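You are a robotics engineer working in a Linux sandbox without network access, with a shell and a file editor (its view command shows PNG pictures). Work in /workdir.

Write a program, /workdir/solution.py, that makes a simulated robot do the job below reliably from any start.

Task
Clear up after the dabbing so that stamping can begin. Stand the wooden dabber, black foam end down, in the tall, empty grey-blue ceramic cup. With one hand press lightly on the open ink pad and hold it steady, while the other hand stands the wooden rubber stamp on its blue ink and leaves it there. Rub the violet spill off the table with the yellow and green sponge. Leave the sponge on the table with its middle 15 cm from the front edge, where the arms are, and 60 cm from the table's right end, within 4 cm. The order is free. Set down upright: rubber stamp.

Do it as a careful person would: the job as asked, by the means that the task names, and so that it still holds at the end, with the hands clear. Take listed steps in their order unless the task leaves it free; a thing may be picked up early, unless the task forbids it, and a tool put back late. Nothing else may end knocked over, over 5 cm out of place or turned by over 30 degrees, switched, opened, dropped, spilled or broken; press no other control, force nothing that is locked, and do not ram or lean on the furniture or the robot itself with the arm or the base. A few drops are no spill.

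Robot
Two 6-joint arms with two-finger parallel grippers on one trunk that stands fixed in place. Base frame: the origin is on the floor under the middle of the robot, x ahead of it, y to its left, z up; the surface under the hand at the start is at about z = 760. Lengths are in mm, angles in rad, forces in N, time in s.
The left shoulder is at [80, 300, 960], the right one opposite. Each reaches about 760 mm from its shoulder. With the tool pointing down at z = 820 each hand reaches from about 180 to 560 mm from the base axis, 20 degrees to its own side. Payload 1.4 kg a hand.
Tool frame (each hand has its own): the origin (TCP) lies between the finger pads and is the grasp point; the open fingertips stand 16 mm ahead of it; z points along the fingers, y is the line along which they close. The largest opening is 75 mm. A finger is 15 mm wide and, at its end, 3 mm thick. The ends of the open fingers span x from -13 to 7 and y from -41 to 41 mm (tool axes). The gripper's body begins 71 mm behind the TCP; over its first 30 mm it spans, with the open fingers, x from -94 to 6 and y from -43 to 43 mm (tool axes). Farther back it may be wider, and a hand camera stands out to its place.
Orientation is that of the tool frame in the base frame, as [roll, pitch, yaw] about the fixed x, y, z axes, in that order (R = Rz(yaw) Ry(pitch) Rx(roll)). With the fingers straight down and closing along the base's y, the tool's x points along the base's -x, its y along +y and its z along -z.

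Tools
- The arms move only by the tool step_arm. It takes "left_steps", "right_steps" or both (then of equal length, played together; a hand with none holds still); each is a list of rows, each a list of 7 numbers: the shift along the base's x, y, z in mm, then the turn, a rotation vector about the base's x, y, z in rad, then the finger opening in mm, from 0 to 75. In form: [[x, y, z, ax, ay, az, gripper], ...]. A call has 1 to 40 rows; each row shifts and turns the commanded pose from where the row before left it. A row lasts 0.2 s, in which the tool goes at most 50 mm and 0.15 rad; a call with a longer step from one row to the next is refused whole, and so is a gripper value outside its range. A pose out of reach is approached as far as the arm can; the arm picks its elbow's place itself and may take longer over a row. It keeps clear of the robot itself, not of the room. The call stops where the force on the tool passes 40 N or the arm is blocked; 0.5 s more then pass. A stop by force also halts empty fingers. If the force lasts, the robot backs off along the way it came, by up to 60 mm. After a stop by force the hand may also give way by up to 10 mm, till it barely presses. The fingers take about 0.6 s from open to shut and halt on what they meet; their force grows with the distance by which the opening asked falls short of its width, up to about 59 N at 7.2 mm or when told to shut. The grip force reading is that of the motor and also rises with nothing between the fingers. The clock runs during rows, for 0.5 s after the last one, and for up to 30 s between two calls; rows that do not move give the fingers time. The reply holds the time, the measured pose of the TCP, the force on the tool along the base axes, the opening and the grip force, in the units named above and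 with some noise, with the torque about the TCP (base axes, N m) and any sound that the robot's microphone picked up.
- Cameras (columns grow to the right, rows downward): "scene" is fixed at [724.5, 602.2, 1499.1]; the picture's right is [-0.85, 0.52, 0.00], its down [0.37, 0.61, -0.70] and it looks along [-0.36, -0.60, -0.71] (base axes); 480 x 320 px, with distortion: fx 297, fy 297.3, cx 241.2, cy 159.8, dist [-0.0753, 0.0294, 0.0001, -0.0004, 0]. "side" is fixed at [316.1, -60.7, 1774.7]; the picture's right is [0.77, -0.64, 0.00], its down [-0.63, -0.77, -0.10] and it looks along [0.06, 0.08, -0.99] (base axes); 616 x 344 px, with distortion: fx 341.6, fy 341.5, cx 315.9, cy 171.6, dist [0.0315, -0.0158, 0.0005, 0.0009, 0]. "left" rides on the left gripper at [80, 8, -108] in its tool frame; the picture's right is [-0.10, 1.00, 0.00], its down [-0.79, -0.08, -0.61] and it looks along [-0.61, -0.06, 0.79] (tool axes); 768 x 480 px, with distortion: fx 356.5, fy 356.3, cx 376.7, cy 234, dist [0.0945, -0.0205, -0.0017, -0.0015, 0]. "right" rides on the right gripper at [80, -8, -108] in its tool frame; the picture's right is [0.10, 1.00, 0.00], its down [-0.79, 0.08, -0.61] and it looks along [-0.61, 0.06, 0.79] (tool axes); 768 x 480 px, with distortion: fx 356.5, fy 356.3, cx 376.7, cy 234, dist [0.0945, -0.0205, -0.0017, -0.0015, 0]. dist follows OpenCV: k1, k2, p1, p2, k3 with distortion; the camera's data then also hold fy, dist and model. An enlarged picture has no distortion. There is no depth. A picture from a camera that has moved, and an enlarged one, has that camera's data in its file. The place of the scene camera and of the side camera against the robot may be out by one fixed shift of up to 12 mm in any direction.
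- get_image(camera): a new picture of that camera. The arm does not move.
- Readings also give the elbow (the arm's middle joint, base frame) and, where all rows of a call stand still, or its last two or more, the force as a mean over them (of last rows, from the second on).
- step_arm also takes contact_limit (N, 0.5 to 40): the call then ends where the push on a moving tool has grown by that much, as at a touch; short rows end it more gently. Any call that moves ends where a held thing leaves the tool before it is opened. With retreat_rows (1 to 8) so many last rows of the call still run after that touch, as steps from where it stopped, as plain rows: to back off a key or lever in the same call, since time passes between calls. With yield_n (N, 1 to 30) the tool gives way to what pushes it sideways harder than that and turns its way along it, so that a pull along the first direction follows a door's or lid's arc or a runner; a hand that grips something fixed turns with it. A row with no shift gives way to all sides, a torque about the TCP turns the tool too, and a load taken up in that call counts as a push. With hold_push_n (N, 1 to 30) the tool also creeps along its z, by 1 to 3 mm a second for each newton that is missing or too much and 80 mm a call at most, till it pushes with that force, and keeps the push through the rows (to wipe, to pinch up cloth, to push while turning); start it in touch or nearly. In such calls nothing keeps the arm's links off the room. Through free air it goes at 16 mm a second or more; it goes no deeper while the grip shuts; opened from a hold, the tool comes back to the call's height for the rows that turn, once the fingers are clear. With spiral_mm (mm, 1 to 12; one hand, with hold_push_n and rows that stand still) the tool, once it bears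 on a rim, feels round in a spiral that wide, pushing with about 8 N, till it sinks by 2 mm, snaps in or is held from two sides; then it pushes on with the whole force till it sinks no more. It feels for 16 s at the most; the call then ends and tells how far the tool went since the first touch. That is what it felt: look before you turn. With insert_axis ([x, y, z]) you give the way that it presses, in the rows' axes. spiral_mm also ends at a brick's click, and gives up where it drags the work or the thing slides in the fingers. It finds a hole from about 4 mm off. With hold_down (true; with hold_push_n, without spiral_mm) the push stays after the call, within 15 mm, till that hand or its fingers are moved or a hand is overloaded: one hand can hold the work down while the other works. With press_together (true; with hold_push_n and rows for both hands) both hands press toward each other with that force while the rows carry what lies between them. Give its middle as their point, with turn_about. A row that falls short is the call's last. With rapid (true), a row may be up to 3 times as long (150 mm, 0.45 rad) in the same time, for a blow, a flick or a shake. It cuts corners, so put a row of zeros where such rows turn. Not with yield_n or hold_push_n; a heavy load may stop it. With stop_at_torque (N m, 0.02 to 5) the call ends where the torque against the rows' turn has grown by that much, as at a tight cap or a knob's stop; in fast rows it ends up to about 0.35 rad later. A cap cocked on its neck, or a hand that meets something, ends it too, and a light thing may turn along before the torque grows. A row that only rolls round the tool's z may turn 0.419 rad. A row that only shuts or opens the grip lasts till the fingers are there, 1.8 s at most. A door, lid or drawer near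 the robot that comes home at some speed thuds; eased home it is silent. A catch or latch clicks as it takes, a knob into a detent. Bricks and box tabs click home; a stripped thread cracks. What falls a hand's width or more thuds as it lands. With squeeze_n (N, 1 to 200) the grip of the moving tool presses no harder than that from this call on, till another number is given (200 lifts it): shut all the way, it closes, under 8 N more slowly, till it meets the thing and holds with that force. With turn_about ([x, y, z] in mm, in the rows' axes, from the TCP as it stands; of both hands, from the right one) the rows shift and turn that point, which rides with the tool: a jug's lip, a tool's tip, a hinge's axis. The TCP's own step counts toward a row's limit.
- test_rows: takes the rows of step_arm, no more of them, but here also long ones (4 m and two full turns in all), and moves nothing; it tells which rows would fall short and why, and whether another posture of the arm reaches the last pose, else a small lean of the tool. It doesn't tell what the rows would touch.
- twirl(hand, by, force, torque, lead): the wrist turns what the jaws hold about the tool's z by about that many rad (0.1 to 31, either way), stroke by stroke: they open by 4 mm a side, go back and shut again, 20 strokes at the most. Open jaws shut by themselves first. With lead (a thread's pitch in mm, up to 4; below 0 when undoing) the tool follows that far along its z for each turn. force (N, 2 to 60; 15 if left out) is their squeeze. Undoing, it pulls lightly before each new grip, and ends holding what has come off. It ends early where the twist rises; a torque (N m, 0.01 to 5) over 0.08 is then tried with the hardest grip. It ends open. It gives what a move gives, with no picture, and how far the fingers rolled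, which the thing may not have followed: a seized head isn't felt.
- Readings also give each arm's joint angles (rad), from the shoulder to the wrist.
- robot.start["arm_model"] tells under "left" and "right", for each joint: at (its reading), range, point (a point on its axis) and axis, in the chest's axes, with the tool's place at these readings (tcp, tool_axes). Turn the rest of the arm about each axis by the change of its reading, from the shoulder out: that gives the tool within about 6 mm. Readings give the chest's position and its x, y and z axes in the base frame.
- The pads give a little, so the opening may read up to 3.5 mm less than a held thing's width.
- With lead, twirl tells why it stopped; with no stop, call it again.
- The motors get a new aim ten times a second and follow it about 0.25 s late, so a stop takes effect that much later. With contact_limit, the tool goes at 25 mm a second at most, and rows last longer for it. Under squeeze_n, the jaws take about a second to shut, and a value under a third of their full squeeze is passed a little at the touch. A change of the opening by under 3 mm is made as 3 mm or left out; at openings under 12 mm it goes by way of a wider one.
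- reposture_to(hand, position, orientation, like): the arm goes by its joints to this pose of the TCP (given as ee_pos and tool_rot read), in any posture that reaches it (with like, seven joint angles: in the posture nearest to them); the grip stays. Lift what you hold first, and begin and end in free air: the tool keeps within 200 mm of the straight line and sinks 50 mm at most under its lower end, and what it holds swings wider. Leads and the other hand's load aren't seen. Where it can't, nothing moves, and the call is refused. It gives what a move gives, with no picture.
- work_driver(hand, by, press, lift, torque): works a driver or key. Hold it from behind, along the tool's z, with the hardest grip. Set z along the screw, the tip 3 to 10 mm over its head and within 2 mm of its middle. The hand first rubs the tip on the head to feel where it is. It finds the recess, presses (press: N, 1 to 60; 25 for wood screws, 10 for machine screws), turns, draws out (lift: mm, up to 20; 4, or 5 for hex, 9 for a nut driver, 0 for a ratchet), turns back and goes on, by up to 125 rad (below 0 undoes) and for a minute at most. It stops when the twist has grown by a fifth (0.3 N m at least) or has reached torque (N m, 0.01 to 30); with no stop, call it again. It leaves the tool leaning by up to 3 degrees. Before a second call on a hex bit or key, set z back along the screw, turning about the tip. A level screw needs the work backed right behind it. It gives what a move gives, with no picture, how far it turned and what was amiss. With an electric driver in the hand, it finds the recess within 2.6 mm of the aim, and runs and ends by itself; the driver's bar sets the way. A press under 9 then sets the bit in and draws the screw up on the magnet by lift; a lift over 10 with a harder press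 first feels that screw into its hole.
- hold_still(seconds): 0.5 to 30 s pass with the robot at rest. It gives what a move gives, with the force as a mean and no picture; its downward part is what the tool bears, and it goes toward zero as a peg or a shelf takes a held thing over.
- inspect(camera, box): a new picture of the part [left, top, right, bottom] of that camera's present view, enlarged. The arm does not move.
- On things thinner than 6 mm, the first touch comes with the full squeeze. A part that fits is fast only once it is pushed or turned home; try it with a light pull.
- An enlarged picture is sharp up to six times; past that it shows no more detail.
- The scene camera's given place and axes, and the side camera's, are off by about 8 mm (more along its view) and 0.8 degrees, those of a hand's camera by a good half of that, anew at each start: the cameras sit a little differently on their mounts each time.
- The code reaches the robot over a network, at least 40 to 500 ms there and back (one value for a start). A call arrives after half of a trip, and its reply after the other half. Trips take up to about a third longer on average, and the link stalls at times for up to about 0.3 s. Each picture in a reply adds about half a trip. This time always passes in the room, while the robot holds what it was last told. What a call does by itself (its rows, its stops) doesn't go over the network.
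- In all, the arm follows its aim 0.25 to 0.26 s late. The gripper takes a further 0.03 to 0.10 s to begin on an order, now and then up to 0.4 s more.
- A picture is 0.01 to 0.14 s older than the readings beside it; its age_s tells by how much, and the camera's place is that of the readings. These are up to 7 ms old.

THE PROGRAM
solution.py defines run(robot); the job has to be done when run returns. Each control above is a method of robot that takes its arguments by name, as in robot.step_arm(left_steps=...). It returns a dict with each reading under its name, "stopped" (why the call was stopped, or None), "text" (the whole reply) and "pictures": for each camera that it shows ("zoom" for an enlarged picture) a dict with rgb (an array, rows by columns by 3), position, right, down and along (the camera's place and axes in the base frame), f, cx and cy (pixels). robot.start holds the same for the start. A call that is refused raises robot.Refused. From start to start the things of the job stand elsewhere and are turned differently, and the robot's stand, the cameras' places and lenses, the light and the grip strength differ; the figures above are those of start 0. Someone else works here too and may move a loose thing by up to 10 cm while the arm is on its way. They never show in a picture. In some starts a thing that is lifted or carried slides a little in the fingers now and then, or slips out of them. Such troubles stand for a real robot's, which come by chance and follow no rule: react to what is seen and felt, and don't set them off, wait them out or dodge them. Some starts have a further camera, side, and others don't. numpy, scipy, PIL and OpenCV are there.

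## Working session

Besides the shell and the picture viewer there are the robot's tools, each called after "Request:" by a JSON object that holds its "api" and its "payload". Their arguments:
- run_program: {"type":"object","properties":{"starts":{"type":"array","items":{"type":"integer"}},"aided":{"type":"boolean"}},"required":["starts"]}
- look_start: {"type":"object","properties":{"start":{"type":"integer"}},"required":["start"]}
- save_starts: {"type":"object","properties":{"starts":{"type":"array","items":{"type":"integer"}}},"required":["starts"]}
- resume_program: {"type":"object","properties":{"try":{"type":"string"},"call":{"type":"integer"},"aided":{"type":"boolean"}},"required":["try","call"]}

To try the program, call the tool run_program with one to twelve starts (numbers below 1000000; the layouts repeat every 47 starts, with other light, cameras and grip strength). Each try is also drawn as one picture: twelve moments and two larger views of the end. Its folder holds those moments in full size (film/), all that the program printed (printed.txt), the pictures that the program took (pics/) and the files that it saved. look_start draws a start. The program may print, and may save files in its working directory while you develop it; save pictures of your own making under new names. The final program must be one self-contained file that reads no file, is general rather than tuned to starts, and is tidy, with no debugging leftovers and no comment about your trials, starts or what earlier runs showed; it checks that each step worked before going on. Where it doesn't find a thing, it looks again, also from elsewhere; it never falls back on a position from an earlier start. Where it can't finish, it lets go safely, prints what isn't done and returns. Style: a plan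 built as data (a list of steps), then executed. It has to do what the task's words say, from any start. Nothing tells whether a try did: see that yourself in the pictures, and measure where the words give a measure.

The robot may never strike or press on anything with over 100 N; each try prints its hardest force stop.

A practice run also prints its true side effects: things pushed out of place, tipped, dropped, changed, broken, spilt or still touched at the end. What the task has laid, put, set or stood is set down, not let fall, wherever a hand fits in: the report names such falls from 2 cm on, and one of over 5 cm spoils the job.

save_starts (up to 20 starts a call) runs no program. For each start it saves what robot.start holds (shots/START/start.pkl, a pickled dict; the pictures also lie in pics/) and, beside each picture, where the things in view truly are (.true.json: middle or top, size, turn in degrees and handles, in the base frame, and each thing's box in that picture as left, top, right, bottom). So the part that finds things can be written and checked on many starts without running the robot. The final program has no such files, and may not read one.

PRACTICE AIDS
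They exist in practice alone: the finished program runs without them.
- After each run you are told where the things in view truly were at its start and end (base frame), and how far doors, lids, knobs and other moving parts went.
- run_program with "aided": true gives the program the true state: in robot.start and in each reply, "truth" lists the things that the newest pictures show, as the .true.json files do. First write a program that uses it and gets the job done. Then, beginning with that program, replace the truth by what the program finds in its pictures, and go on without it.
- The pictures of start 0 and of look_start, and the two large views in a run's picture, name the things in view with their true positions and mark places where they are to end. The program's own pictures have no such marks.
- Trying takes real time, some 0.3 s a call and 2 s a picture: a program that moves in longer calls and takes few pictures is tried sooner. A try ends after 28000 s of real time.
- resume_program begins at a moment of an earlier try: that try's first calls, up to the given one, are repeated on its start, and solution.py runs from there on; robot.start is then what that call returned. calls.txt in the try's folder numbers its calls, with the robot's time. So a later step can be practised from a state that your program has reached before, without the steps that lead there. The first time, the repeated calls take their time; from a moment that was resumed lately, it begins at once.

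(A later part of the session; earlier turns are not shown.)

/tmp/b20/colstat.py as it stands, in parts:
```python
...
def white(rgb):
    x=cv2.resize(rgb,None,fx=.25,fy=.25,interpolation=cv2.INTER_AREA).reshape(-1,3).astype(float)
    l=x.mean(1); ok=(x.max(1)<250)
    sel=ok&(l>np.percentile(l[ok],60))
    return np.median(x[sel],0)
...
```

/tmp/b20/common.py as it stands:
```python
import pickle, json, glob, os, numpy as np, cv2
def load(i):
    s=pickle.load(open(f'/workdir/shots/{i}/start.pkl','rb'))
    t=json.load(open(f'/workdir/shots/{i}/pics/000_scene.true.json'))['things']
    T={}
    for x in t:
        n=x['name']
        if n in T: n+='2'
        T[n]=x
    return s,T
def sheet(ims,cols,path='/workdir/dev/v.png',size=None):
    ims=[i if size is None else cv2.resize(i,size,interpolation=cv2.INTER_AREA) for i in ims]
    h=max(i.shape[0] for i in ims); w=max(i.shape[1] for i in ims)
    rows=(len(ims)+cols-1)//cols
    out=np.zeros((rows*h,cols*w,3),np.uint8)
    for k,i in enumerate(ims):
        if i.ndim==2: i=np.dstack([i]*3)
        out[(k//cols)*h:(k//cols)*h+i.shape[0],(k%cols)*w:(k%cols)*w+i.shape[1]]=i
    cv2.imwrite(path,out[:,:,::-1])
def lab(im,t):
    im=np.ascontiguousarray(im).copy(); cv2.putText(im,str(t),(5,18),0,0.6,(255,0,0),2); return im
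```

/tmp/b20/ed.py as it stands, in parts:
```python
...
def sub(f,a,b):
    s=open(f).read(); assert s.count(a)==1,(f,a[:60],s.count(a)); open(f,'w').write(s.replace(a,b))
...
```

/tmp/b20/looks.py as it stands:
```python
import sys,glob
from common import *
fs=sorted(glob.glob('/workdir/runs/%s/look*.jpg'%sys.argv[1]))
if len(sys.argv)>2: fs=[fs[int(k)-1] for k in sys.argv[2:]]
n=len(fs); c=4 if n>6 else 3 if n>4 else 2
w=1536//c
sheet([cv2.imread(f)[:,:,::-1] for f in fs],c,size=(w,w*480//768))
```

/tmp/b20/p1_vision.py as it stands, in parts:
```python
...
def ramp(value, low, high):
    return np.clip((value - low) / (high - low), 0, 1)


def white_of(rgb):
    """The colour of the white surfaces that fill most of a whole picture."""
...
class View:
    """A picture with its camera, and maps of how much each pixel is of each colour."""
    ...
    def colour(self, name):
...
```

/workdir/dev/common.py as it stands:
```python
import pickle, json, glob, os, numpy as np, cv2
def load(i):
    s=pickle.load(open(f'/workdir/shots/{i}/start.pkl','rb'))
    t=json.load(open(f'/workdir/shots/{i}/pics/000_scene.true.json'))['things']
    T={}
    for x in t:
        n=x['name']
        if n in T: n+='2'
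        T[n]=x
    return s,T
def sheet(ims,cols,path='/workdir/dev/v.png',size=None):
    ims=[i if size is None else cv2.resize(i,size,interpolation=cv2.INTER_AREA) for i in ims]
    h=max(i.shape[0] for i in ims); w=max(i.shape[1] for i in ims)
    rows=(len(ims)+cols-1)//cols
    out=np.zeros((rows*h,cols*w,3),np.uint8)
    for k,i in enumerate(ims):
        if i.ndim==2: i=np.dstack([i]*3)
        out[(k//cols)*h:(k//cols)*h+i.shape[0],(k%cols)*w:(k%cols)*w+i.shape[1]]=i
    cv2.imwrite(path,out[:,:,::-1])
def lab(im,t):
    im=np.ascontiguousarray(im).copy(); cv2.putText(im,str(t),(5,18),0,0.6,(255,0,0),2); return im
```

```bash
cd /workdir/dev && ls ../runs/027_start132/ | head -80 | tr '\n' ' '; grep -n "look" ../runs/027_start132/log.txt | sed -n 1,60p | cut -c1-120 | grep left; cat looks.py; cat sm.py
```

```text
calls.txt film film.png log.txt look01.jpg look02.jpg look03.jpg look04.jpg look05.jpg look06.jpg look07.jpg look08.jpg look09.jpg look10.jpg look11.jpg look12.jpg look13.jpg look14.jpg look15.jpg look16.jpg look17.jpg look18.jpg look19.jpg look20.jpg look21.jpg look22.jpg look23.jpg look24.jpg look25.jpg look26.jpg look27.jpg look28.jpg look29.jpg look30.jpg look31.jpg look32.jpg look33.jpg look34.jpg look35.jpg look36.jpg look37.jpg look38.jpg look39.jpg look40.jpg look41.jpg look42.jpg look43.jpg look44.jpg look45.jpg look46.jpg look47.jpg look48.jpg look49.jpg look50.jpg look51.jpg look52.jpg look53.jpg look54.jpg look55.jpg look56.jpg look57.jpg look58.jpg look59.jpg look60.jpg look61.jpg look62.jpg look63.jpg look64.jpg look65.jpg pics printed.txt solution.py stains.png 17:   6.6 #12 look 1 left None 0.00 cam [0. 0. 0.] [0. 0. 0. 0. 0. 0.] 
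167: 171.8 #130 look 18 left None 0.00 cam [0. 0. 0.] [0. 0. 0. 0. 0. 0.] 
251: 303.3 #201 look 26 left None 0.00 cam [0. 0. 0.] [0. 0. 0. 0. 0. 0.] 
340: 432.4 #276 look 34 left None 0.00 cam [0. 0. 0.] [0. 0. 0. 0. 0. 0.] 
447: 593.3 #365 look 45 left None 0.00 cam [0. 0. 0.] [0. 0. 0. 0. 0. 0.] 
519: 700.1 #423 look 53 left None 0.00 cam [0. 0. 0.] [0. 0. 0. 0. 0. 0.] 
537: 713.5 #429 look 55 left stamp 0.95 cam [-2.2 -0.2  0.6] [-0.3 -1.2  1.2 -0.6 -0.1  0.8] 
541: 715.6 #432 look 56 left stamp 0.80 cam [-3.4  0.1  0.2] [-0.7 -1.8  2.3 -1.5  0.2  1.7] 
545: 717.8 #435 look 57 left None 0.00 cam [-3.9 -0.7 -0.2] [-1.  -2.2  2.9 -2.2  0.7  1.8] 
552: 726.1 #442 look 58 left None 0.00 cam [-3.6 -0.6 -0.2] [-1.  -2.2  2.9 -2.2  0.7  1.8] load 0.85 at [34.7  0.9 50.5
import sys,glob
from common import *
fs=sorted(glob.glob('/workdir/runs/%s/look*.jpg'%sys.argv[1]),key=lambda f:int(f.split('look')[-1][:-4]))
if len(sys.argv)>2: fs=[fs[int(k)-1] for k in sys.argv[2:]]
n=len(fs); c=4 if n>6 else 3 if n>4 else 2
w=1280//c
sheet([cv2.imread(f)[:,:,::-1] for f in fs],c,size=(w,w*480//768))
# sm.py RUNNO : one short line for each try of a run: unusual notes only
import sys,glob,re,numpy as np
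for d in sorted(glob.glob('/workdir/runs/%s_start*'%sys.argv[1]),key=lambda d:int(d.split('start')[1])):
    try: L=open(d+'/log.txt').read().split('\n')
    except Exception: print(d,'no log'); continue
    out=[]; step=''; tries={}
    for l in L:
        m=re.match(r' *([\d.]+) #(\d+) (.*)',l)
        if not m: continue
        t,n,r=m.groups()
        if r.startswith('NOTE STEP'): step=r.split()[2]+r.split()[4][:3]
        elif r.startswith('NOTE TRY'): tries[step]=tries.get(step,0)+1
        elif 'SETBACK' in r: out.append('#%s %s'%(n,r[13:90]))
        elif r.startswith('NOTE moved'):
            v=np.array(re.search(r'\[(.*?)\]',r).group(1).split(),float)
            if np.abs(v).max()>7: out.append('#%s %s'%(n,re.sub(r' +',' ',r[11:]).replace('.','')))
        elif r.startswith('NOTE left') and r!='NOTE left 0 0': out.append('#%s %s'%(n,r[5:]))
        elif 'stopped' in r and 'squeeze_n' not in r: out.append('#%s stop %s'%(n,r[r.index('stopped'):][:70]))
    print(d.split('/')[-1],'t',t,'calls',n,{k:v for k,v in tries.items() if v>1} or '',' | '.join(out))
```

View /workdir/dev/v.png

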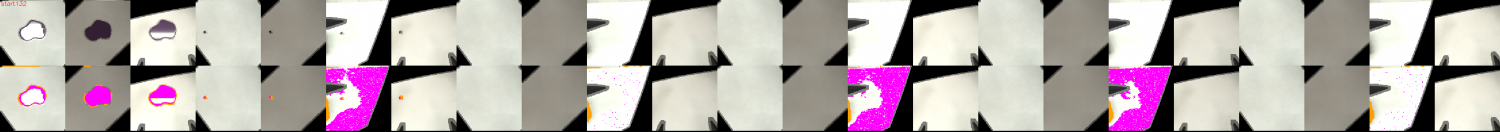

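```bash
cd /workdir/dev && python3 looks.py 027_start132 18 26 1 55; cat p1_vision.py | sed -n 1,260p
```

```text
from collections import namedtuple
from contextlib import suppress
from functools import lru_cache
from itertools import chain

import cv2
import numpy as np
from scipy.spatial.distance import cdist
from scipy.spatial.transform import Rotation, Slerp

TABLE_Z = 760.0
UP = np.array([0.0, 0.0, 1.0])
FLAT = 1 - UP
rad = np.radians
norm = np.linalg.norm


# ---------------------------------------------------------------- geometry

def spin(vector):
    return Rotation.from_rotvec(np.array(vector, float)).as_matrix()


def spin_between(a, b):
    return Rotation.from_matrix(b @ np.swapaxes(a, -1, -2)).as_rotvec()


def level(angle):
    return np.stack([np.cos(angle), np.sin(angle), np.zeros_like(angle)], -1)


def bearing(vector):
    return float(np.arctan2(vector[1], vector[0]))


def wrap(angle, period=2 * np.pi):
    return (angle + period / 2) % period - period / 2


class Pose:
    """A place and a turn, or a whole row of them."""

    def __init__(self, at, turn=None):
        at, turn = np.asarray(at, float), np.eye(3) if turn is None else turn
        count = np.broadcast_shapes(at.shape[:-1], turn.shape[:-2])
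        self.at = np.broadcast_to(at, count + (3,))
        self.turn = np.broadcast_to(turn, count + (3, 3))

    @staticmethod
    def row(poses):
        return Pose(np.concatenate([p.at.reshape(-1, 3) for p in poses]),
                    np.concatenate([p.turn.reshape(-1, 3, 3) for p in poses]))

    def __len__(self):
        return len(self.at)

    def __getitem__(self, index):
        return Pose(self.at[index], self.turn[index])

    def __call__(self, points):
        points = np.asarray(points, float)
        at = self.at if points.ndim == 1 else self.at[..., None, :]
        return points @ np.swapaxes(self.turn, -1, -2) + at

    def __mul__(self, other):
        return Pose((self.turn @ other.at[..., None])[..., 0] + self.at, self.turn @ other.turn)

    def inverse(self):
        back = np.swapaxes(self.turn, -1, -2)
        return Pose(-(back @ self.at[..., None])[..., 0], back)

    def shifted(self, by):
        return Pose(self.at + by, self.turn)

    def swung(self, vector, pivot):
        turn = spin(vector)
        return Pose(turn @ (self.at - pivot) + pivot, turn @ self.turn)

    @property
    def yaw(self):
        return bearing(self.turn[:, 0])


def on_table(xy, yaw=0.0):
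    return Pose([xy[0], xy[1], TABLE_Z], spin(UP * yaw))


def all_round(place, step):
    """Upright poses at a place, turned in steps of so many degrees."""
    return Pose(place, spin(np.outer(rad(np.arange(0, 360, step)), UP)))


# ---------------------------------------------------------------- shapes of the things

def turned(*profile):
    """Points on a solid of revolution, from (radius, height) pairs."""
    ring = np.linspace(0, 2 * np.pi, 32, endpoint=False)
    return np.array([[r * np.cos(a), r * np.sin(a), z] for r, z in profile for a in ring])


def slab(length, width, low, high, corner, offset=0.0):
    """Points on a box with rounded upright edges."""
    points = []
    for k, (sx, sy) in enumerate([(1, 1), (-1, 1), (-1, -1), (1, -1)]):
        middle = np.array([sx * (length / 2 - corner), sy * (width / 2 - corner) + offset, 0])
        for angle in np.linspace(k, k + 1, 5) * np.pi / 2:
            points += [middle + corner * level(angle) + z * UP for z in (low, high)]
    return np.array(points)


# Each thing is a list of convex parts with a colour; later parts cover earlier ones.
SHAPES = {
    "dabber": [("dark", turned((12.5, 0), (12.5, 20.5))),
               ("wood", turned((12.2, 20.5), (12.2, 24.5), (4.2, 28))),
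               ("wood", turned((4.2, 28), (4.2, 100)))],
    "stamp": [("wood", np.vstack([slab(62, 32, 6, 16, 2), slab(59, 29, 4, 18, 1)])),
              ("wood", turned((8.5, 18), (7, 36))),
              ("wood", turned((7, 36), (15, 56), (15.7, 62), (14.5, 70), (7, 78)))],
    "cup": [("slate", turned((33, 0), (35, 95))),
            ("hollow", turned((30.5, 95)))],
    "pad": [("case", slab(110, 70, 0, 8, 3, 37)),
            ("case", slab(110, 72, 0, 16, 3, -36)),
            ("ink", slab(98, 60, 14, 14, 2, -36))],
    "sponge": [("foam", slab(93.5, 63, 0, 32, 8)),
               ("green", slab(93.5, 63, 25, 32, 8))],
}

INK = np.array([0.0, -36.0, 14.0])
CUP_FLOOR, CUP_RIM = 6.0, 95.0

# Colours against white: middle and half range of the hue in degrees, full strength, highest saturation.
HUES = {"wood": (-55, 14, 0.19, 3), "slate": (140, 22, 0.08, 0.34), "ink": (122, 18, 0.22, 3),
        "green": (-146, 25, 0.15, 3), "foam": (-115, 50, 0.15, 3), "violet": (50, 28, 0.12, 3)}


# ---------------------------------------------------------------- pictures

def ramp(value, low, high):
    return np.clip((value - low) / (high - low), 0, 1)


def white_of(rgb):
    """The colour of the white surfaces that fill most of a whole picture."""
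    pixels = cv2.resize(rgb, None, fx=0.25, fy=0.25, interpolation=cv2.INTER_AREA)
    pixels = pixels.reshape(-1, 3).astype(np.float32)
    pixels = pixels[pixels.max(1) < 252]
    light = pixels.mean(1)
    return np.median(pixels[light >= np.percentile(light, 60)], 0)


class View:
    """A picture with its camera, and maps of how much each pixel is of each colour."""

    def __init__(self, camera, picture, white=None):
        self.camera, self.rgb = camera, picture["rgb"]
        self.size = np.array(self.rgb.shape[1::-1])
        self.eye = Pose(picture["position"], np.column_stack([picture[k] for k in ("right", "down", "along")]))
        self.carrier, self.mount = self.eye, Pose(np.zeros(3))
        self.focal = np.array([picture["f"], picture.get("fy", picture["f"])])
        self.centre = np.array([picture["cx"], picture["cy"]])
        self.dist = np.array(picture.get("dist", np.zeros(5)), float)
        self.white = white_of(self.rgb) if white is None else white
        self.open = np.ones(self.rgb.shape[:2], np.float32)
        smooth = cv2.GaussianBlur(self.rgb.astype(np.float32), (0, 0), 0.8)
        self.tone = np.log((smooth + 6) / (self.white + 6)).astype(np.float32)
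        red, green, blue = np.moveaxis(self.tone, 2, 0)
        self.hue = np.degrees(np.arctan2(blue - green, red - green))
        self.chroma = np.hypot(red - green, blue - green)
        self.light = np.exp(self.tone.mean(2))
        self.maps = {}

    def colour(self, name):
        if name not in self.maps:
            if name == "dark":
                value = ramp(self.light, 0.66, 0.42) * ramp(self.chroma, 0.24, 0.14)
            elif name == "case":
                value = np.maximum(ramp(self.light, 0.72, 0.45), self.colour("ink"))
            elif name == "hollow":
                value = ramp(self.light, 0.75, 0.3) * ramp(self.chroma, 0.5, 0.38)
            else:
                middle, spread, strength, most = HUES[name]
                value = (ramp(np.abs(wrap(self.hue - middle, 360)), spread + 6, spread - 2)
                         * ramp(self.chroma * self.light, 0.2 * strength, strength)
                         * ramp(self.chroma, 1.25 * most, most))
            self.maps[name] = value.astype(np.float32)
        return self.maps[name]

    def project(self, points):
        local = (np.asarray(points, float) - self.eye.at) @ self.eye.turn
        flat = np.clip(local[..., :2] / np.maximum(local[..., 2:], 5.0), -1.6, 1.6)
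        x, y = flat[..., 0], flat[..., 1]
        k1, k2, p1, p2, k3 = self.dist
        r2 = x * x + y * y
        gain = 1 + r2 * (k1 + r2 * (k2 + r2 * k3))
        bent = np.stack([x * gain + 2 * p1 * x * y + p2 * (r2 + 2 * x * x),
                         y * gain + p1 * (r2 + 2 * y * y) + 2 * p2 * x * y], -1)
        return bent * self.focal + self.centre

    def rays(self, pixels):
        flat = ((np.asarray(pixels, float) - self.centre) / self.focal).reshape(-1, 1, 2)
        flat = cv2.undistortPoints(flat, np.eye(3), self.dist).reshape(-1, 2)
        rays = np.column_stack([flat, np.ones(len(flat))]) @ self.eye.turn.T
        return rays / norm(rays, axis=1, keepdims=True)

    def ground(self, pixels, height=0.0):
        """Where the pixels' rays meet a level plane above the table."""
        rays = self.rays(pixels)
        return self.eye.at + rays * (TABLE_Z + height - self.eye.at[2]) / np.minimum(rays[:, 2:], -0.02)

    def sample(self, image, pixels):
        pixels = np.asarray(pixels, np.float32)
        rows = pixels.reshape(len(pixels), -1, 2)
        values = cv2.remap(image, rows[..., 0], rows[..., 1], cv2.INTER_LINEAR)
        return values.reshape(pixels.shape[:-1] + image.shape[2:])

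    def scale(self, point):
        """Pixels to a millimetre at a point."""
        return self.focal[0] / max((point - self.eye.at) @ self.eye.turn[:, 2], 30.0)


# ---------------------------------------------------------------- fitting a shape to a picture

def outline(view, parts, pose, spacing):
    """Points along the visible outline of each part: (colour, own points, outward normals)."""
    pixels = [view.project(pose(points)).astype(np.float32) for _, points in parts]
    hulls = [cv2.convexHull(p, returnPoints=False).ravel() for p in pixels]
    result = []
    for i, (colour, points) in enumerate(parts):
        ring = np.append(hulls[i], hulls[i][0])
        steps = np.diff(pixels[i][ring], axis=0)
        lengths = norm(steps, axis=1) + 1e-6
        ends = np.cumsum(lengths)
        marks = np.arange(spacing / 2, ends[-1], max(spacing, ends[-1] / 150))
        k = np.searchsorted(ends, marks)
        share = ((ends[k] - marks) / lengths[k])[:, None]
        own = points[ring[k]] * share + points[ring[k + 1]] * (1 - share)
        normals = np.column_stack([steps[k, 1], -steps[k, 0]]) / lengths[k, None]
        edge = view.project(pose(own))
        keep = np.ones(len(own), bool)
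        for j, (other, _) in enumerate(parts):
            if j > i or (j < i and other == colour):
                hull = pixels[j][hulls[j]]
                probes = edge + normals * (1 if other == colour else -2)
                keep &= np.array([cv2.pointPolygonTest(hull, tuple(p), True) < -0.5 for p in probes], bool)
        if keep.any():
            result.append((colour, own[keep], normals[keep]))
    return result


def find_edges(view, colour, pixels, normals, reach):
    """For each outline point, how far along its normal the colour ends, and how clearly."""
    side = 3
    offsets = np.arange(-reach - side, reach + side + 1)
    lines = pixels[:, None] + offsets[:, None] * normals[:, None]
    values = view.sample(view.colour(colour), lines)
    shown = view.sample(view.open, lines)
    kernel = np.array([[1.0] * side + [0.0] + [-1.0] * side], np.float32) / side
    steps = cv2.filter2D(values, -1, kernel)[:, side:-side]
    steps *= cv2.erode(shown, np.ones((1, 2 * side + 1), np.uint8))[:, side:-side] > 0.99
    offsets = offsets[side:-side]
```

View /workdir/dev/v.png

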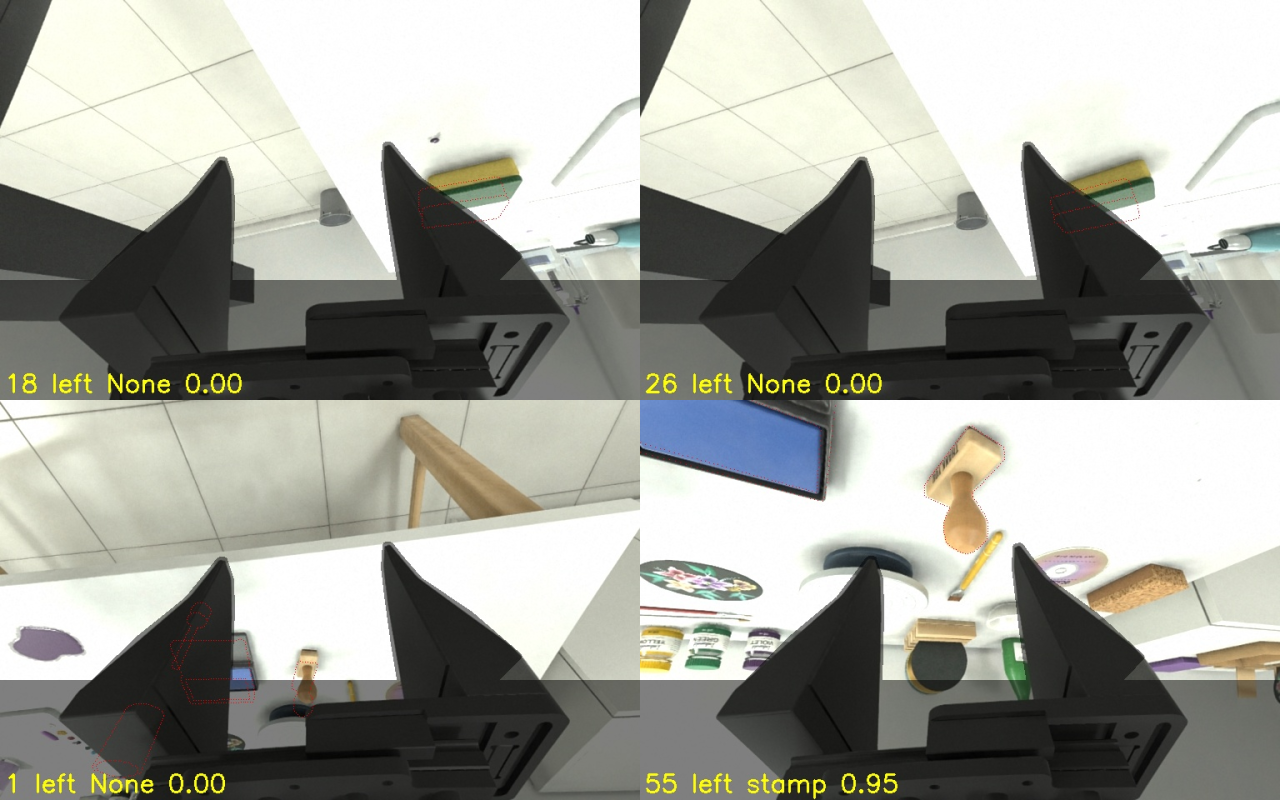

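```bash
cd /workdir/dev && ls ../runs/027_start132/pics | wc -l && ls ../runs/027_start132/pics | grep left | head -20 && cat common.py | head -40 && cat p5_eyes.py
```

```text
212
000_left.json
000_left.png
013_left.json
013_left.png
151_left.json
151_left.png
231_left.json
231_left.png
312_left.json
312_left.png
407_left.json
407_left.png
468_left.json
468_left.png
474_left.json
474_left.png
477_left.json
477_left.png
480_left.json
480_left.png
import pickle, json, glob, os, numpy as np, cv2
def load(i):
    s=pickle.load(open(f'/workdir/shots/{i}/start.pkl','rb'))
    t=json.load(open(f'/workdir/shots/{i}/pics/000_scene.true.json'))['things']
    T={}
    for x in t:
        n=x['name']
        if n in T: n+='2'
        T[n]=x
    return s,T
def sheet(ims,cols,path='/workdir/dev/v.png',size=None):
    ims=[i if size is None else cv2.resize(i,size,interpolation=cv2.INTER_AREA) for i in ims]
    h=max(i.shape[0] for i in ims); w=max(i.shape[1] for i in ims)
    rows=(len(ims)+cols-1)//cols
    out=np.zeros((rows*h,cols*w,3),np.uint8)
    for k,i in enumerate(ims):
        if i.ndim==2: i=np.dstack([i]*3)
        out[(k//cols)*h:(k//cols)*h+i.shape[0],(k%cols)*w:(k%cols)*w+i.shape[1]]=i
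    cv2.imwrite(path,out[:,:,::-1])
def lab(im,t):
    im=np.ascontiguousarray(im).copy(); cv2.putText(im,str(t),(5,18),0,0.6,(255,0,0),2); return im
from p4_rig import *


# ---------------------------------------------------------------- looking

WORK_AREA = np.array([500.0, 0.0, TABLE_Z])
# Where the left hand goes to look over the table, the right one opposite: x, y, heading and tilt.
SCAN = [(300, 100, -40, 0), (450, 80, -20, 15), (450, 330, 0, 15), (280, 400, 30, 0)]
ALIKE = [{"dabber", "stamp"}, {"cup", "pad"}]


class Eyes:
    """The cameras: they keep the belief up to date."""

    def __init__(self, robot, belief, arms):
        self.robot, self.belief, self.arms = robot, belief, arms
        pictures = robot.start["pictures"]
        self.fixed = [camera for camera in ("scene", "side") if camera in pictures]
        self.mount = {hand: measure_mount(View(hand, pictures[hand]), arms.reading(hand), arms.width(hand))
                      for hand in SIDE}
        self.looked_from = {hand: arms.reading(hand) for hand in SIDE}

    def prepared(self, view):
        """Corrects a view's camera, and marks what the arms cover."""
        self.belief.correct(view)
        for hand in SIDE:
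            if hand != view.camera:
                for middle, radius in zip(*self.arms.balls(hand)):
                    if (middle - view.eye.at) @ view.eye.turn[:, 2] > 50:
                        cv2.circle(view.open, np.round(view.project(middle)).astype(int).tolist(),
                                   int((radius + 4) * view.scale(middle)), 0.0, -1)
        return view

    def view(self, camera):
        view = View(camera, self.robot.get_image(camera=camera)["pictures"][camera])
        if camera in SIDE:
            tool, before = self.arms.reading(camera), self.looked_from[camera]
            self.belief.moved(camera, min(1.5, 0.05 + norm(tool.at - before.at) / 300
                                          + norm(spin_between(tool.turn, before.turn)) / 0.8))
            self.looked_from[camera] = tool
            view.eye, view.carrier, view.mount = tool * self.mount[camera], tool, self.mount[camera]
            hide(view, finger_parts(self.arms.width(camera)), tool)
            view.open[int(0.7 * view.size[1]):] = 0
        return self.prepared(view)

    def zoom(self, whole, point):
        half = max(110 * whole.scale(point), 20)
        middle = np.clip(whole.project(point), half, whole.size - half)
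        reply = self.robot.inspect(camera=whole.camera, box=[int(b) for b in (*(middle - half), *(middle + half))])
        return self.prepared(View(whole.camera, reply["pictures"]["zoom"], whole.white))

    def sight(self, view, name):
        """Looks for a thing at its expected place, leaving out where others cover it or blend with it."""
        whole, away = view.open.copy(), norm(self.belief.middle(name) - view.eye.at)
        for other, pose in self.arms.standing([name, *self.belief.lost]).items():
            offset = self.belief.middle(other) - view.eye.at
            covers = other != "pad" and norm(offset) < away
            if offset @ view.eye.turn[:, 2] > 60 and (covers or {name, other} in ALIKE):
                hide(view, SHAPES[other], pose, 2)
        seen = self.belief.sight(view, name)
        view.open = whole
        return seen

    def support(self, point):
        """How high the pad, if it lies there, holds up a thing."""
        x, y, _ = self.belief.things["pad"].inverse()(point)
        return INK[2] if abs(x) < 55 and -72 < y < 0 else 0.0

    def search(self, view, name, around, radius, rests, enlarge=False):
        """Searches a view for a thing whose place is not known; tells how well it was seen."""
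        for overlap, pose in candidates(view, name, around, radius, rests, 3):
            if overlap < 0.3:
                break
            middle = pose(MIDDLE[name])
            if name != "pad" and "pad" in self.belief.things:
                lifted = (view.eye.at - middle) * INK[2] / (view.eye.at - middle)[2]
                pose = pose.shifted(lifted * (self.support(middle + lifted) > 0))
            closer = self.zoom(view, middle) if enlarge else view
            covariance, things = self.belief.covariance.copy(), dict(self.belief.things)
            self.belief.put(name, pose, 25)
            seen = self.sight(closer, name)
            if seen:
                return seen
            self.belief.covariance = covariance
            self.belief.things.clear()
            self.belief.things.update(things)
        return 0.0

    def scan(self):
        """Views of the whole table from the free hands, taken one by one as they are asked for."""
        for hand in [hand for hand in SIDE if hand not in self.arms.held]:
            for x, y, heading, tilt in SCAN:
                self.arms.travel(hand, Pose([x, y * SIDE[hand], 970], aimed(rad(heading) * SIDE[hand], rad(tilt))), 25)
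                yield self.look(hand)[0]
            self.arms.park(hand)

    def survey(self, names, scan=True):
        """Finds things with the fixed cameras, else with those of the hands; gives those that were not found."""
        missing = list(names)
        for whole in chain(map(self.view, self.fixed), self.scan() if scan else ()):
            fixed = whole.camera in self.fixed
            for name in names if fixed else list(missing):
                known = name in self.belief.things
                found = known and name not in self.belief.lost and self.sight(whole, name)
                if not found and name in missing:
                    found = self.search(whole, name, WORK_AREA, 560, RESTS[name][:None if known else 1], fixed)
                if found and name in missing:
                    missing.remove(name)
                self.belief.correct(whole)
            if not missing and whole.camera not in self.fixed[:-1]:
                break
        return missing

    def check_load(self, view):
        """Measures how a thing sits in the fingers, and marks what it covers."""
        hand = view.camera
        name, grip = self.arms.held[hand]
        parts, tool = SHAPES[name], self.arms.tool(hand)
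        pose = tool * grip
        effect = np.kron(np.eye(2), tool.turn)
        effect[:3, 3:] = np.cross(tool.turn.T, pose(MIDDLE[name]) - tool.at).T
        loose = effect @ np.diag([3, 1, 3, 0.04, 0.2, 0.04]) ** 2 @ effect.T + np.diag([0.5, 0.5, 4] + [0.01] * 3) ** 2
        along = np.append(pose(MIDDLE[name]) - view.eye.at, np.zeros(3)) * 0.05
        apparent = loose + np.outer(along, along)
        fits = []
        for swing in (0, -0.25, 0.25):
            start = pose.swung(tool.turn[:, 1] * swing, tool.at)
            change, _, fit = fit_outline(view, parts, start, apparent, reaches=(24, 16, 10, 6, 4, 3, 3))
            change = loose @ np.linalg.solve(apparent, change)
            fits.append((agreement(view, parts, fit)[0] - 0.1 * abs(swing),
                         start.swung(change[3:], start(MIDDLE[name])).shifted(change[:3])))
        score, pose = max(fits, key=lambda item: item[0])
        self.last_load = score, pose
        if score > np.clip(agreement(view, parts, tool * grip)[0] + 0.15, 0.6, 0.8):
            self.arms.held[hand] = name, tool.inverse() * pose
        hide(view, parts, tool * self.arms.held[hand][1])

    def look(self, hand, name=None):
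        """Takes in all that a hand's camera shows; gives the view and how well it shows the named thing."""
        view, seen = self.view(hand), 0.0
        if hand in self.arms.held:
            self.check_load(view)
        for other, pose in self.arms.standing([name, *self.belief.lost]).items():
            offset = self.belief.middle(other) - view.eye.at
            if norm(offset) < 520 and offset @ view.eye.turn[:, 2] > 80 and agreement(view, SHAPES[other], pose)[1] > 0.6:
                self.sight(view, other)
        if name:
            around = on_table(self.belief.middle(name)).at
            seen = (self.sight(view, name) or self.search(view, name, around, 145, RESTS[name][:1])
                    or self.search(view, name, around, 145, RESTS[name][1:]))
        return view, seen

    def unmoved(self, hand, name):
        """Looks once more with a hand's camera, else with the fixed ones: is a thing still where it was?"""
        before = self.belief.middle(name)
        for view in chain([self.look(hand)[0]], map(self.view, self.fixed)):
            if self.sight(view, name) or self.search(view, name, before * FLAT + TABLE_Z * UP, 145, RESTS[name],
                                                     view.camera != hand):
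                break
        return norm(self.belief.middle(name) - before) < 15

    def lookout(self, hand, points, near=None, avoid=(), but=(), steep=0.6):
        """A pose from which a hand's camera sees some points well, if possible close to another pose."""
        middle, mount = points.mean(0), self.mount[hand]
        toward = bearing(middle - arm_base(hand))
        turns = [aimed(toward + rad(heading), rad(tilt)) for heading in range(-60, 61, 20) for tilt in range(-10, 61, 12)]
        if near is not None:
            turns += [near.turn @ spin([0, rad(less), 0]) for less in (0, 10, 20, 30)]
        sights = np.array([away * spin([-rad(side), 0, 0]) @ spin([0, -rad(up), 0]) @ UP for away in (170, 215, 265, 320)
                           for side in (-20, 0, 20) for up in (13, 20, 26)])
        turns = np.array(turns)[:, None]
        tools = Pose.row([Pose(middle - (turns @ (sights + mount.at)[..., None])[..., 0], turns)])
        local = tools.inverse()(points) - mount.at
        up, side = np.arctan2(-local[..., 0], local[..., 2]), np.arctan2(local[..., 1], local[..., 2])
        shown = ramp(up, rad(3), rad(8)) * ramp(up, rad(40), rad(30)) * ramp(np.abs(side), rad(42), rad(34))
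        low = tools.at[:, 2] < TABLE_Z + 70
        ease = np.where((shown.mean(1) > 0.4) & ~low, 1.0, 0.0)
        ease[ease > 0] = self.arms.ease(hand, tools[ease > 0], self.arms.opening[hand])
        if not ease.any():
            raise Setback(f"the {hand} hand cannot get a view")
        tools, shown, ease = tools[ease > 0], shown[ease > 0], ease[ease > 0]
        eyes = tools(mount.at)
        rays = points[None, :, None] + (eyes[:, None, None] - points[None, :, None]) * np.linspace(0.05, 0.7, 9)[:, None]
        gaps = [distance_to(name, pose, rays) for name, pose in self.arms.standing(but).items()]
        if hand in self.arms.held:
            name, grip = self.arms.held[hand]
            gaps.append(distance_to(name, grip, (rays - tools.at[:, None, None]) @ tools.turn[:, None]))
        gaps.append(ball_gap(rays.reshape(-1, 1, 3), np.zeros(1), self.arms.balls(OTHER[hand])).reshape(rays.shape[:3]))
        shown = shown * ramp(np.min(gaps, (0, 3)), 2, 12)
        for name, pose in self.arms.standing([*but, "pad"]).items():
            shown *= 0.7 + 0.3 * ramp(distance_to(name, pose, 2 * points[:, None] - rays).min(2), 2, 12)
        away = norm(eyes - middle, axis=1)
        score = 3 * shown.mean(1) + 1.5 * ease - away / 400 + 1.5 * ramp((eyes[:, 2] - middle[2]) / away, steep - 0.4, steep)
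        if near is not None:
            score -= 0.7 * norm(spin_between(tools.turn, near.turn), axis=1) + norm(tools.at - near.at, axis=1) / 300
        for pose in avoid:
            score -= ramp(norm(eyes - pose(mount.at), axis=1), 160, 40)
        return tools[int(np.argmax(score))]

    def locate(self, hand, name, near=None):
        """Brings a hand's camera to a thing and measures its place, from several sides if need be."""
        tried = []
        for attempt in range(4):
            before = self.belief.middle(name)
            points = self.belief.things[name](shape_points(name, 12))
            tried.append(self.lookout(hand, points, None if attempt > 1 else near, tried, [name]))
            self.arms.travel(hand, tried[-1])
            seen = self.look(hand, name)[1]
            shift = self.belief.middle(name) - before
            if seen and norm(shift) > 45:
                tried, near = [], None if near is None else near.shifted(shift)
            elif seen > 0.4:
                return
            elif attempt > 0:
                self.arms.park(hand)
                self.survey([name], scan=attempt > 1)
        raise Setback(f"the {name} is not seen")

    def find(self, name):
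        """Makes sure that a thing's place is known."""
        if name in self.belief.lost and self.survey([name], scan=False):
            place = self.belief.middle(name)
            self.locate(min(SIDE, key=lambda hand: norm(place - arm_base(hand))), name)
```

```bash
cd /workdir/dev && cat > t30.py <<'E'
import glob,cv2,numpy as np
from p1_vision import *
for f in ['151_left','231_left','013_left','474_left']:
    im=cv2.imread('/workdir/runs/027_start132/pics/%s.png'%f)[:,:,::-1].copy()
    print(f,white_of(im),(im.max(2)>=252).mean().round(2),np.median(im[60:120,450:600].reshape(-1,3),0))
# how much clipping and cast over all saved start pictures
rows=[]
for f in sorted(glob.glob('/workdir/runs/*/pics/000_*.png'))+sorted(glob.glob('/workdir/shots/*/pics/000_*.png')):
    im=cv2.imread(f)[:,:,::-1]
    rows.append(((im.max(2)>=252).mean(),(im.min(2)>=250).mean(),*white_of(im.copy()),f))
rows=list({(round(r[0],3),r[-1].split('/')[-1]):r for r in rows}.values())
rows.sort(reverse=True)
for r in rows[:16]: print('%.2f %.2f'%r[:2],r[2:5],r[5][9:])
print(len(rows))
rows.sort(key=lambda r:r[3])
for r in rows[:4]: print('%.2f %.2f'%r[:2],r[2:5],r[5][9:])
E
python3 t30.py
```

```text
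151_left [231. 235. 220.] 0.4 [255. 255. 254.]
231_left [232. 235. 218.] 0.36 [255. 255. 254.]
013_left [208. 210. 194.] 0.26 [169. 155. 121.]
474_left [220. 222. 208.] 0.41 [255. 255. 255.]
0.44 0.42 (np.float32(213.0), np.float32(216.0), np.float32(212.0)) runs/025_start122/pics/000_right.png
0.40 0.27 (np.float32(217.0), np.float32(220.0), np.float32(205.0)) runs/027_start132/pics/000_left.png
0.39 0.01 (np.float32(190.0), np.float32(226.0), np.float32(245.0)) shots/26/pics/000_left.png
0.36 0.01 (np.float32(235.0), np.float32(219.0), np.float32(206.0)) shots/11/pics/000_left.png
0.32 0.27 (np.float32(214.0), np.float32(210.0), np.float32(203.0)) shots/903/pics/000_right.png
0.30 0.15 (np.float32(232.0), np.float32(231.0), np.float32(218.0)) runs/027_start128/pics/000_right.png
0.27 0.07 (np.float32(231.0), np.float32(223.0), np.float32(211.0)) shots/23/pics/000_right.png
0.25 0.22 (np.float32(219.0), np.float32(225.0), np.float32(219.0)) shots/2/pics/000_scene.png
0.24 0.17 (np.float32(234.0), np.float32(237.0), np.float32(232.0)) shots/906/pics/000_right.png
0.23 0.19 (np.float32(237.0), np.float32(242.0), np.float32(240.0)) shots/36/pics/000_left.png
0.23 0.20 (np.float32(228.0), np.float32(227.0), np.float32(228.5)) shots/5/pics/000_scene.png
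0.19 0.00 (np.float32(231.0), np.float32(209.0), np.float32(188.0)) shots/11/pics/000_side.png
0.18 0.16 (np.float32(221.0), np.float32(221.0), np.float32(212.0)) shots/1/pics/000_scene.png
0.17 0.14 (np.float32(229.0), np.float32(227.0), np.float32(222.0)) shots/123414/pics/000_right.png
0.17 0.11 (np.float32(224.0), np.float32(228.0), np.float32(221.0)) shots/40/pics/000_scene.png
0.16 0.11 (np.float32(225.0), np.float32(231.0), np.float32(229.0)) shots/28/pics/000_side.png
148
0.00 0.00 (np.float32(185.0), np.float32(185.0), np.float32(178.0)) shots/901/pics/000_side.png
0.00 0.00 (np.float32(203.0), np.float32(194.0), np.float32(180.0)) shots/906/pics/000_side.png
0.01 0.00 (np.float32(195.0), np.float32(201.0), np.float32(199.0)) shots/5/pics/000_side.png
0.03 0.00 (np.float32(218.0), np.float32(202.0), np.float32(184.0)) shots/10/pics/000_scene.png
```

```bash
cd /workdir/dev && cat ed.py && python3 - <<'E'
from ed import *
sub('p1_vision.py','''        self.tone = np.log((smooth + 6) / (self.white + 6)).astype(np.float32)
        red, green, blue = np.moveaxis(self.tone, 2, 0)
''','''        tone = np.log((smooth + 6) / (self.white + 6)).astype(np.float32)
        # An overexposed channel may be brighter than it reads, so it tells nothing against white.
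        tone += ramp(smooth, 240, 250) * (tone.max(2, keepdims=True) - tone)
        red, green, blue = np.moveaxis(tone, 2, 0)
''')
sub('p1_vision.py','np.exp(self.tone.mean(2))','np.exp(tone.mean(2))')
E
grep -n "\.tone" p*.py
cat > t31.py <<'E'
import glob,cv2,json,numpy as np,importlib.util
import p1_vision as new
sp=importlib.util.spec_from_file_location('old','bak/b21/p1_vision.py'); old=importlib.util.module_from_spec(sp); sp.loader.exec_module(old)
for f in ['runs/027_start132/pics/151_left','runs/027_start132/pics/474_left','shots/26/pics/000_left','shots/11/pics/000_left','shots/11/pics/000_side','shots/2/pics/000_scene','shots/23/pics/000_right','shots/5/pics/000_scene','runs/025_start122/pics/000_right']:
    f='/workdir/'+f
    p=json.load(open(f+'.json')); p['rgb']=cv2.imread(f+'.png')[:,:,::-1].copy()
    a,b=old.View('x',p),new.View('x',p)
    print(f[9:],' '.join('%s %d>%d'%(c,a.colour(c).sum(),b.colour(c).sum()) for c in ['violet','wood','slate','ink','foam','green','case']))
E
python3 t31.py
```

```text
import os; os.chdir('/workdir/dev')
def sub(f,a,b):
    s=open(f).read(); assert s.count(a)==1,(f,a[:60],s.count(a)); open(f,'w').write(s.replace(a,b))
def between(f,a,b,new):
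    """replace from the start of a up to (not including) b"""
    s=open(f).read(); assert s.count(a)==1,(f,a,s.count(a)); i=s.index(a); j=s.index(b,i+len(a)) if b else len(s); open(f,'w').write(s[:i]+new+s[j:])
p1_vision.py:266:    tones = np.exp(view.sample(view.tone, pixels[:, None] + near[..., None] * normals[:, None]))
runs/027_start132/pics/151_left violet 49048>295 wood 4>3 slate 903>873 ink 94>93 foam 4128>4154 green 1622>1622 case 115636>115634
runs/027_start132/pics/474_left violet 21401>3431 wood 17068>17052 slate 4518>3625 ink 17111>17108 foam 8060>8101 green 3565>3565 case 121034>121032
shots/26/pics/000_left violet 0>30 wood 19580>10200 slate 9489>9489 ink 5003>5003 foam 24196>1049 green 0>0 case 102541>102541
shots/11/pics/000_left violet 2004>2063 wood 10459>10459 slate 18784>5373 ink 1491>939 foam 1010>1000 green 702>574 case 106574>106022
shots/11/pics/000_side violet 1966>2373 wood 2320>2320 slate 16987>3623 ink 1105>870 foam 3264>3099 green 1199>926 case 50582>50347
shots/2/pics/000_scene violet 7055>1291 wood 566>554 slate 2481>2044 ink 883>881 foam 1389>1410 green 609>609 case 26024>26022
shots/23/pics/000_right violet 6916>6967 wood 309>309 slate 54988>15430 ink 7346>3679 foam 10227>10209 green 7693>7668 case 125797>122129
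shots/5/pics/000_scene violet 1305>1305 wood 1535>1534 slate 2586>2421 ink 1309>1309 foam 2794>2796 green 1067>1067 case 34795>34795
runs/025_start122/pics/000_right violet 11194>6150 wood 174>165 slate 9011>8856 ink 3948>3948 foam 4892>4905 green 2789>2789 case 99507>99507
```

```bash
cd /workdir/dev && sed -n 262,392p p1_vision.py
```

```text
    offsets = offsets[side:-side]
    best = np.argmax(steps * (1 - 0.4 * np.abs(offsets) / reach), axis=1)
    clear = steps[np.arange(len(best)), best]
    near = offsets[best][:, None] + np.arange(-3.0, 3.01, 0.5)
    tones = np.exp(view.sample(view.tone, pixels[:, None] + near[..., None] * normals[:, None]))
    change = tones[:, -1] - tones[:, 0]
    slope = np.maximum(np.einsum("ijk,ik->ij", np.diff(tones, axis=1), change), 0) ** 2 + 1e-12
    exact = (slope * (near[:, 1:] - 0.25)).sum(1) / slope.sum(1)
    return exact, ramp(clear, 0.15, 0.5)


def middle_of(parts):
    points = np.vstack([points for _, points in parts])
    return (points.min(0) + points.max(0)) / 2


def fit_outline(view, parts, pose, covariance, start=np.zeros(3), reaches=(14, 10, 6, 4, 3, 3)):
    """The shift and the turn about its middle that lay a shape's outline on the edges seen.

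    Takes the covariance of these six numbers; gives them, their new covariance and the fitted pose.
    """
    middle = pose(middle_of(parts))
    root = np.linalg.cholesky(covariance)
    numbers = np.linalg.solve(root, np.append(start, np.zeros(3)))
    weighted = np.zeros((1, 6))

    def placed(values):
        change = root @ values
        return pose.swung(change[3:], middle).shifted(change[:3])

    for reach in reaches:
        found = []
        for colour, own, normals in outline(view, parts, placed(numbers), 3.0):
            pixels = view.project(placed(numbers)(own))
            shift, clear = find_edges(view, colour, pixels, normals, reach)
            found.append((own, normals, pixels + shift[:, None] * normals, clear))
        if not found:
            break
        own, normals, edges, clear = (np.concatenate(x) for x in zip(*found))
        trust = clear * min(1.0, 40 / max(clear.sum(), 1))

        def errors(values):
            return ((view.project(placed(values)(own)) - edges) * normals).sum(1)

        for _ in range(2):
            now = errors(numbers)
            weight = np.sqrt(trust / (1 + (now / (0.3 * reach)) ** 2)) / (0.25 * reach)
            weighted = 100 * weight[:, None] * np.column_stack([errors(numbers + n) - now for n in np.eye(6) / 100])
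            numbers = numbers - np.linalg.solve(weighted.T @ weighted + np.eye(6), weighted.T @ (weight * now) + numbers)
    return root @ numbers, root @ np.linalg.solve(weighted.T @ weighted + np.eye(6), root.T), placed(numbers)


def agreement(view, parts, pose):
    """How well the picture shows a shape at a pose (0 to 1), and how much of it is in view."""
    gap = np.clip(2.5 * view.scale(pose.at), 1.0, 3.0)
    scores, shown = {}, {}
    for colour, own, normals in outline(view, parts, pose, 2.0):
        pairs = view.project(pose(own))[:, None] + np.array([-gap, gap + 0.5])[:, None] * normals[:, None]
        inside, outside = view.sample(view.colour(colour), pairs).T
        seen = view.sample(view.open, pairs).min(1) > 0.99
        scores.setdefault(colour, []).extend(ramp(inside - outside, 0.05, 0.45)[seen])
        shown.setdefault(colour, []).extend(seen)
    means = [np.mean(scores[colour]) for colour in scores if np.mean(shown[colour]) > 0.3]
    if not means:
        return 0.0, 0.0
    return float(0.5 * np.mean(means) + 0.5 * np.min(means)), float(np.concatenate(list(shown.values())).mean())


def slide_shape(view, parts, pose, span):
    """Slides a shape over the picture by up to span pixels; gives the best overlap and its pose."""
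    pixels = [view.project(pose(points)) for _, points in parts]
    every = np.vstack(pixels)
    shrink = max(1.0, np.ptp(every, axis=0).max() / 44)
    corner = every.min(0) - 4 * shrink
    size = np.ceil(np.ptp(every, axis=0) / shrink).astype(int) + 9
    margin = int(np.ceil(span / shrink))
    warp = np.array([[shrink, 0, corner[0] - margin * shrink], [0, shrink, corner[1] - margin * shrink]])
    total = 0.0
    colours = list(dict.fromkeys(colour for colour, _ in parts))
    for colour in colours:
        mask = np.zeros(size[::-1], np.uint8)
        for (other, _), p in zip(parts, pixels):
            if other == colour or (colour, other) == ("dark", "wood"):
                hull = cv2.convexHull(np.round((p - corner) / shrink * 16).astype(np.int32))
                cv2.fillConvexPoly(mask, hull, 255 * (other == colour), cv2.LINE_8, 4)
        inner = (mask > 0).astype(np.float32)
        ring = cv2.dilate(inner, np.ones((7, 7), np.uint8)) - inner
        window = cv2.warpAffine(view.colour(colour) * view.open, warp, tuple(size + 2 * margin),
                                flags=cv2.INTER_LINEAR | cv2.WARP_INVERSE_MAP)
        kernel = inner / max(inner.sum(), 1) - 0.8 * ring / max(ring.sum(), 1)
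        total = total + cv2.matchTemplate(window, kernel, cv2.TM_CCORR) / len(colours)
    _, best, _, place = cv2.minMaxLoc(total)
    middle = pose(middle_of(parts))
    old = view.project(middle)
    rays = view.rays([old, old + (np.array(place) - margin) * shrink])
    return best, pose.shifted((rays[1] - rays[0]) * norm(middle - view.eye.at))


# ---------------------------------------------------------------- the fingers in a hand's picture

# Sections of a finger along the tool's z: (z, far side in x, thickness).
FINGER = [(15.5, -5, 2.5), (5, -14.5, 4.0), (-14, -27.5, 7.7), (-35, -41, 17.3), (-52, -52, 22.3)]


def finger_parts(opening):
    parts = []
    for sign in (-1, 1):
        sections = [[[7, sign * opening / 2, z], [7, sign * (opening / 2 + thick), z],
                     [far, sign * opening / 2, z]] for z, far, thick in FINGER]
        parts += [("dark", np.array(a + b, float)) for a, b in zip(sections, sections[1:])]
    return parts


def hide(view, parts, pose, border=3):
    """Marks what a shape covers as not seen."""
    for _, points in parts:
        hull = cv2.convexHull(np.round(view.project(pose(points))).astype(np.int32))
        cv2.fillConvexPoly(view.open, hull, 0.0)
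        cv2.polylines(view.open, [hull], True, 0.0, 2 * border)


def measure_mount(view, tool, opening):
    """Where a hand's camera sits on the tool, judged from the fingers if they are clear."""
    parts = finger_parts(opening)
    view.open[int(0.7 * view.size[1]):] = 0
    change, _, pose = fit_outline(view, parts, tool, np.diag([12.0] * 3 + [0.003] * 3) ** 2,
                                  reaches=(30, 20, 12, 8, 5, 3, 3))
    clear = agreement(view, parts, pose)[0] > 0.5 and norm(change) < 24
    return (pose if clear else tool).inverse() * view.eye
```

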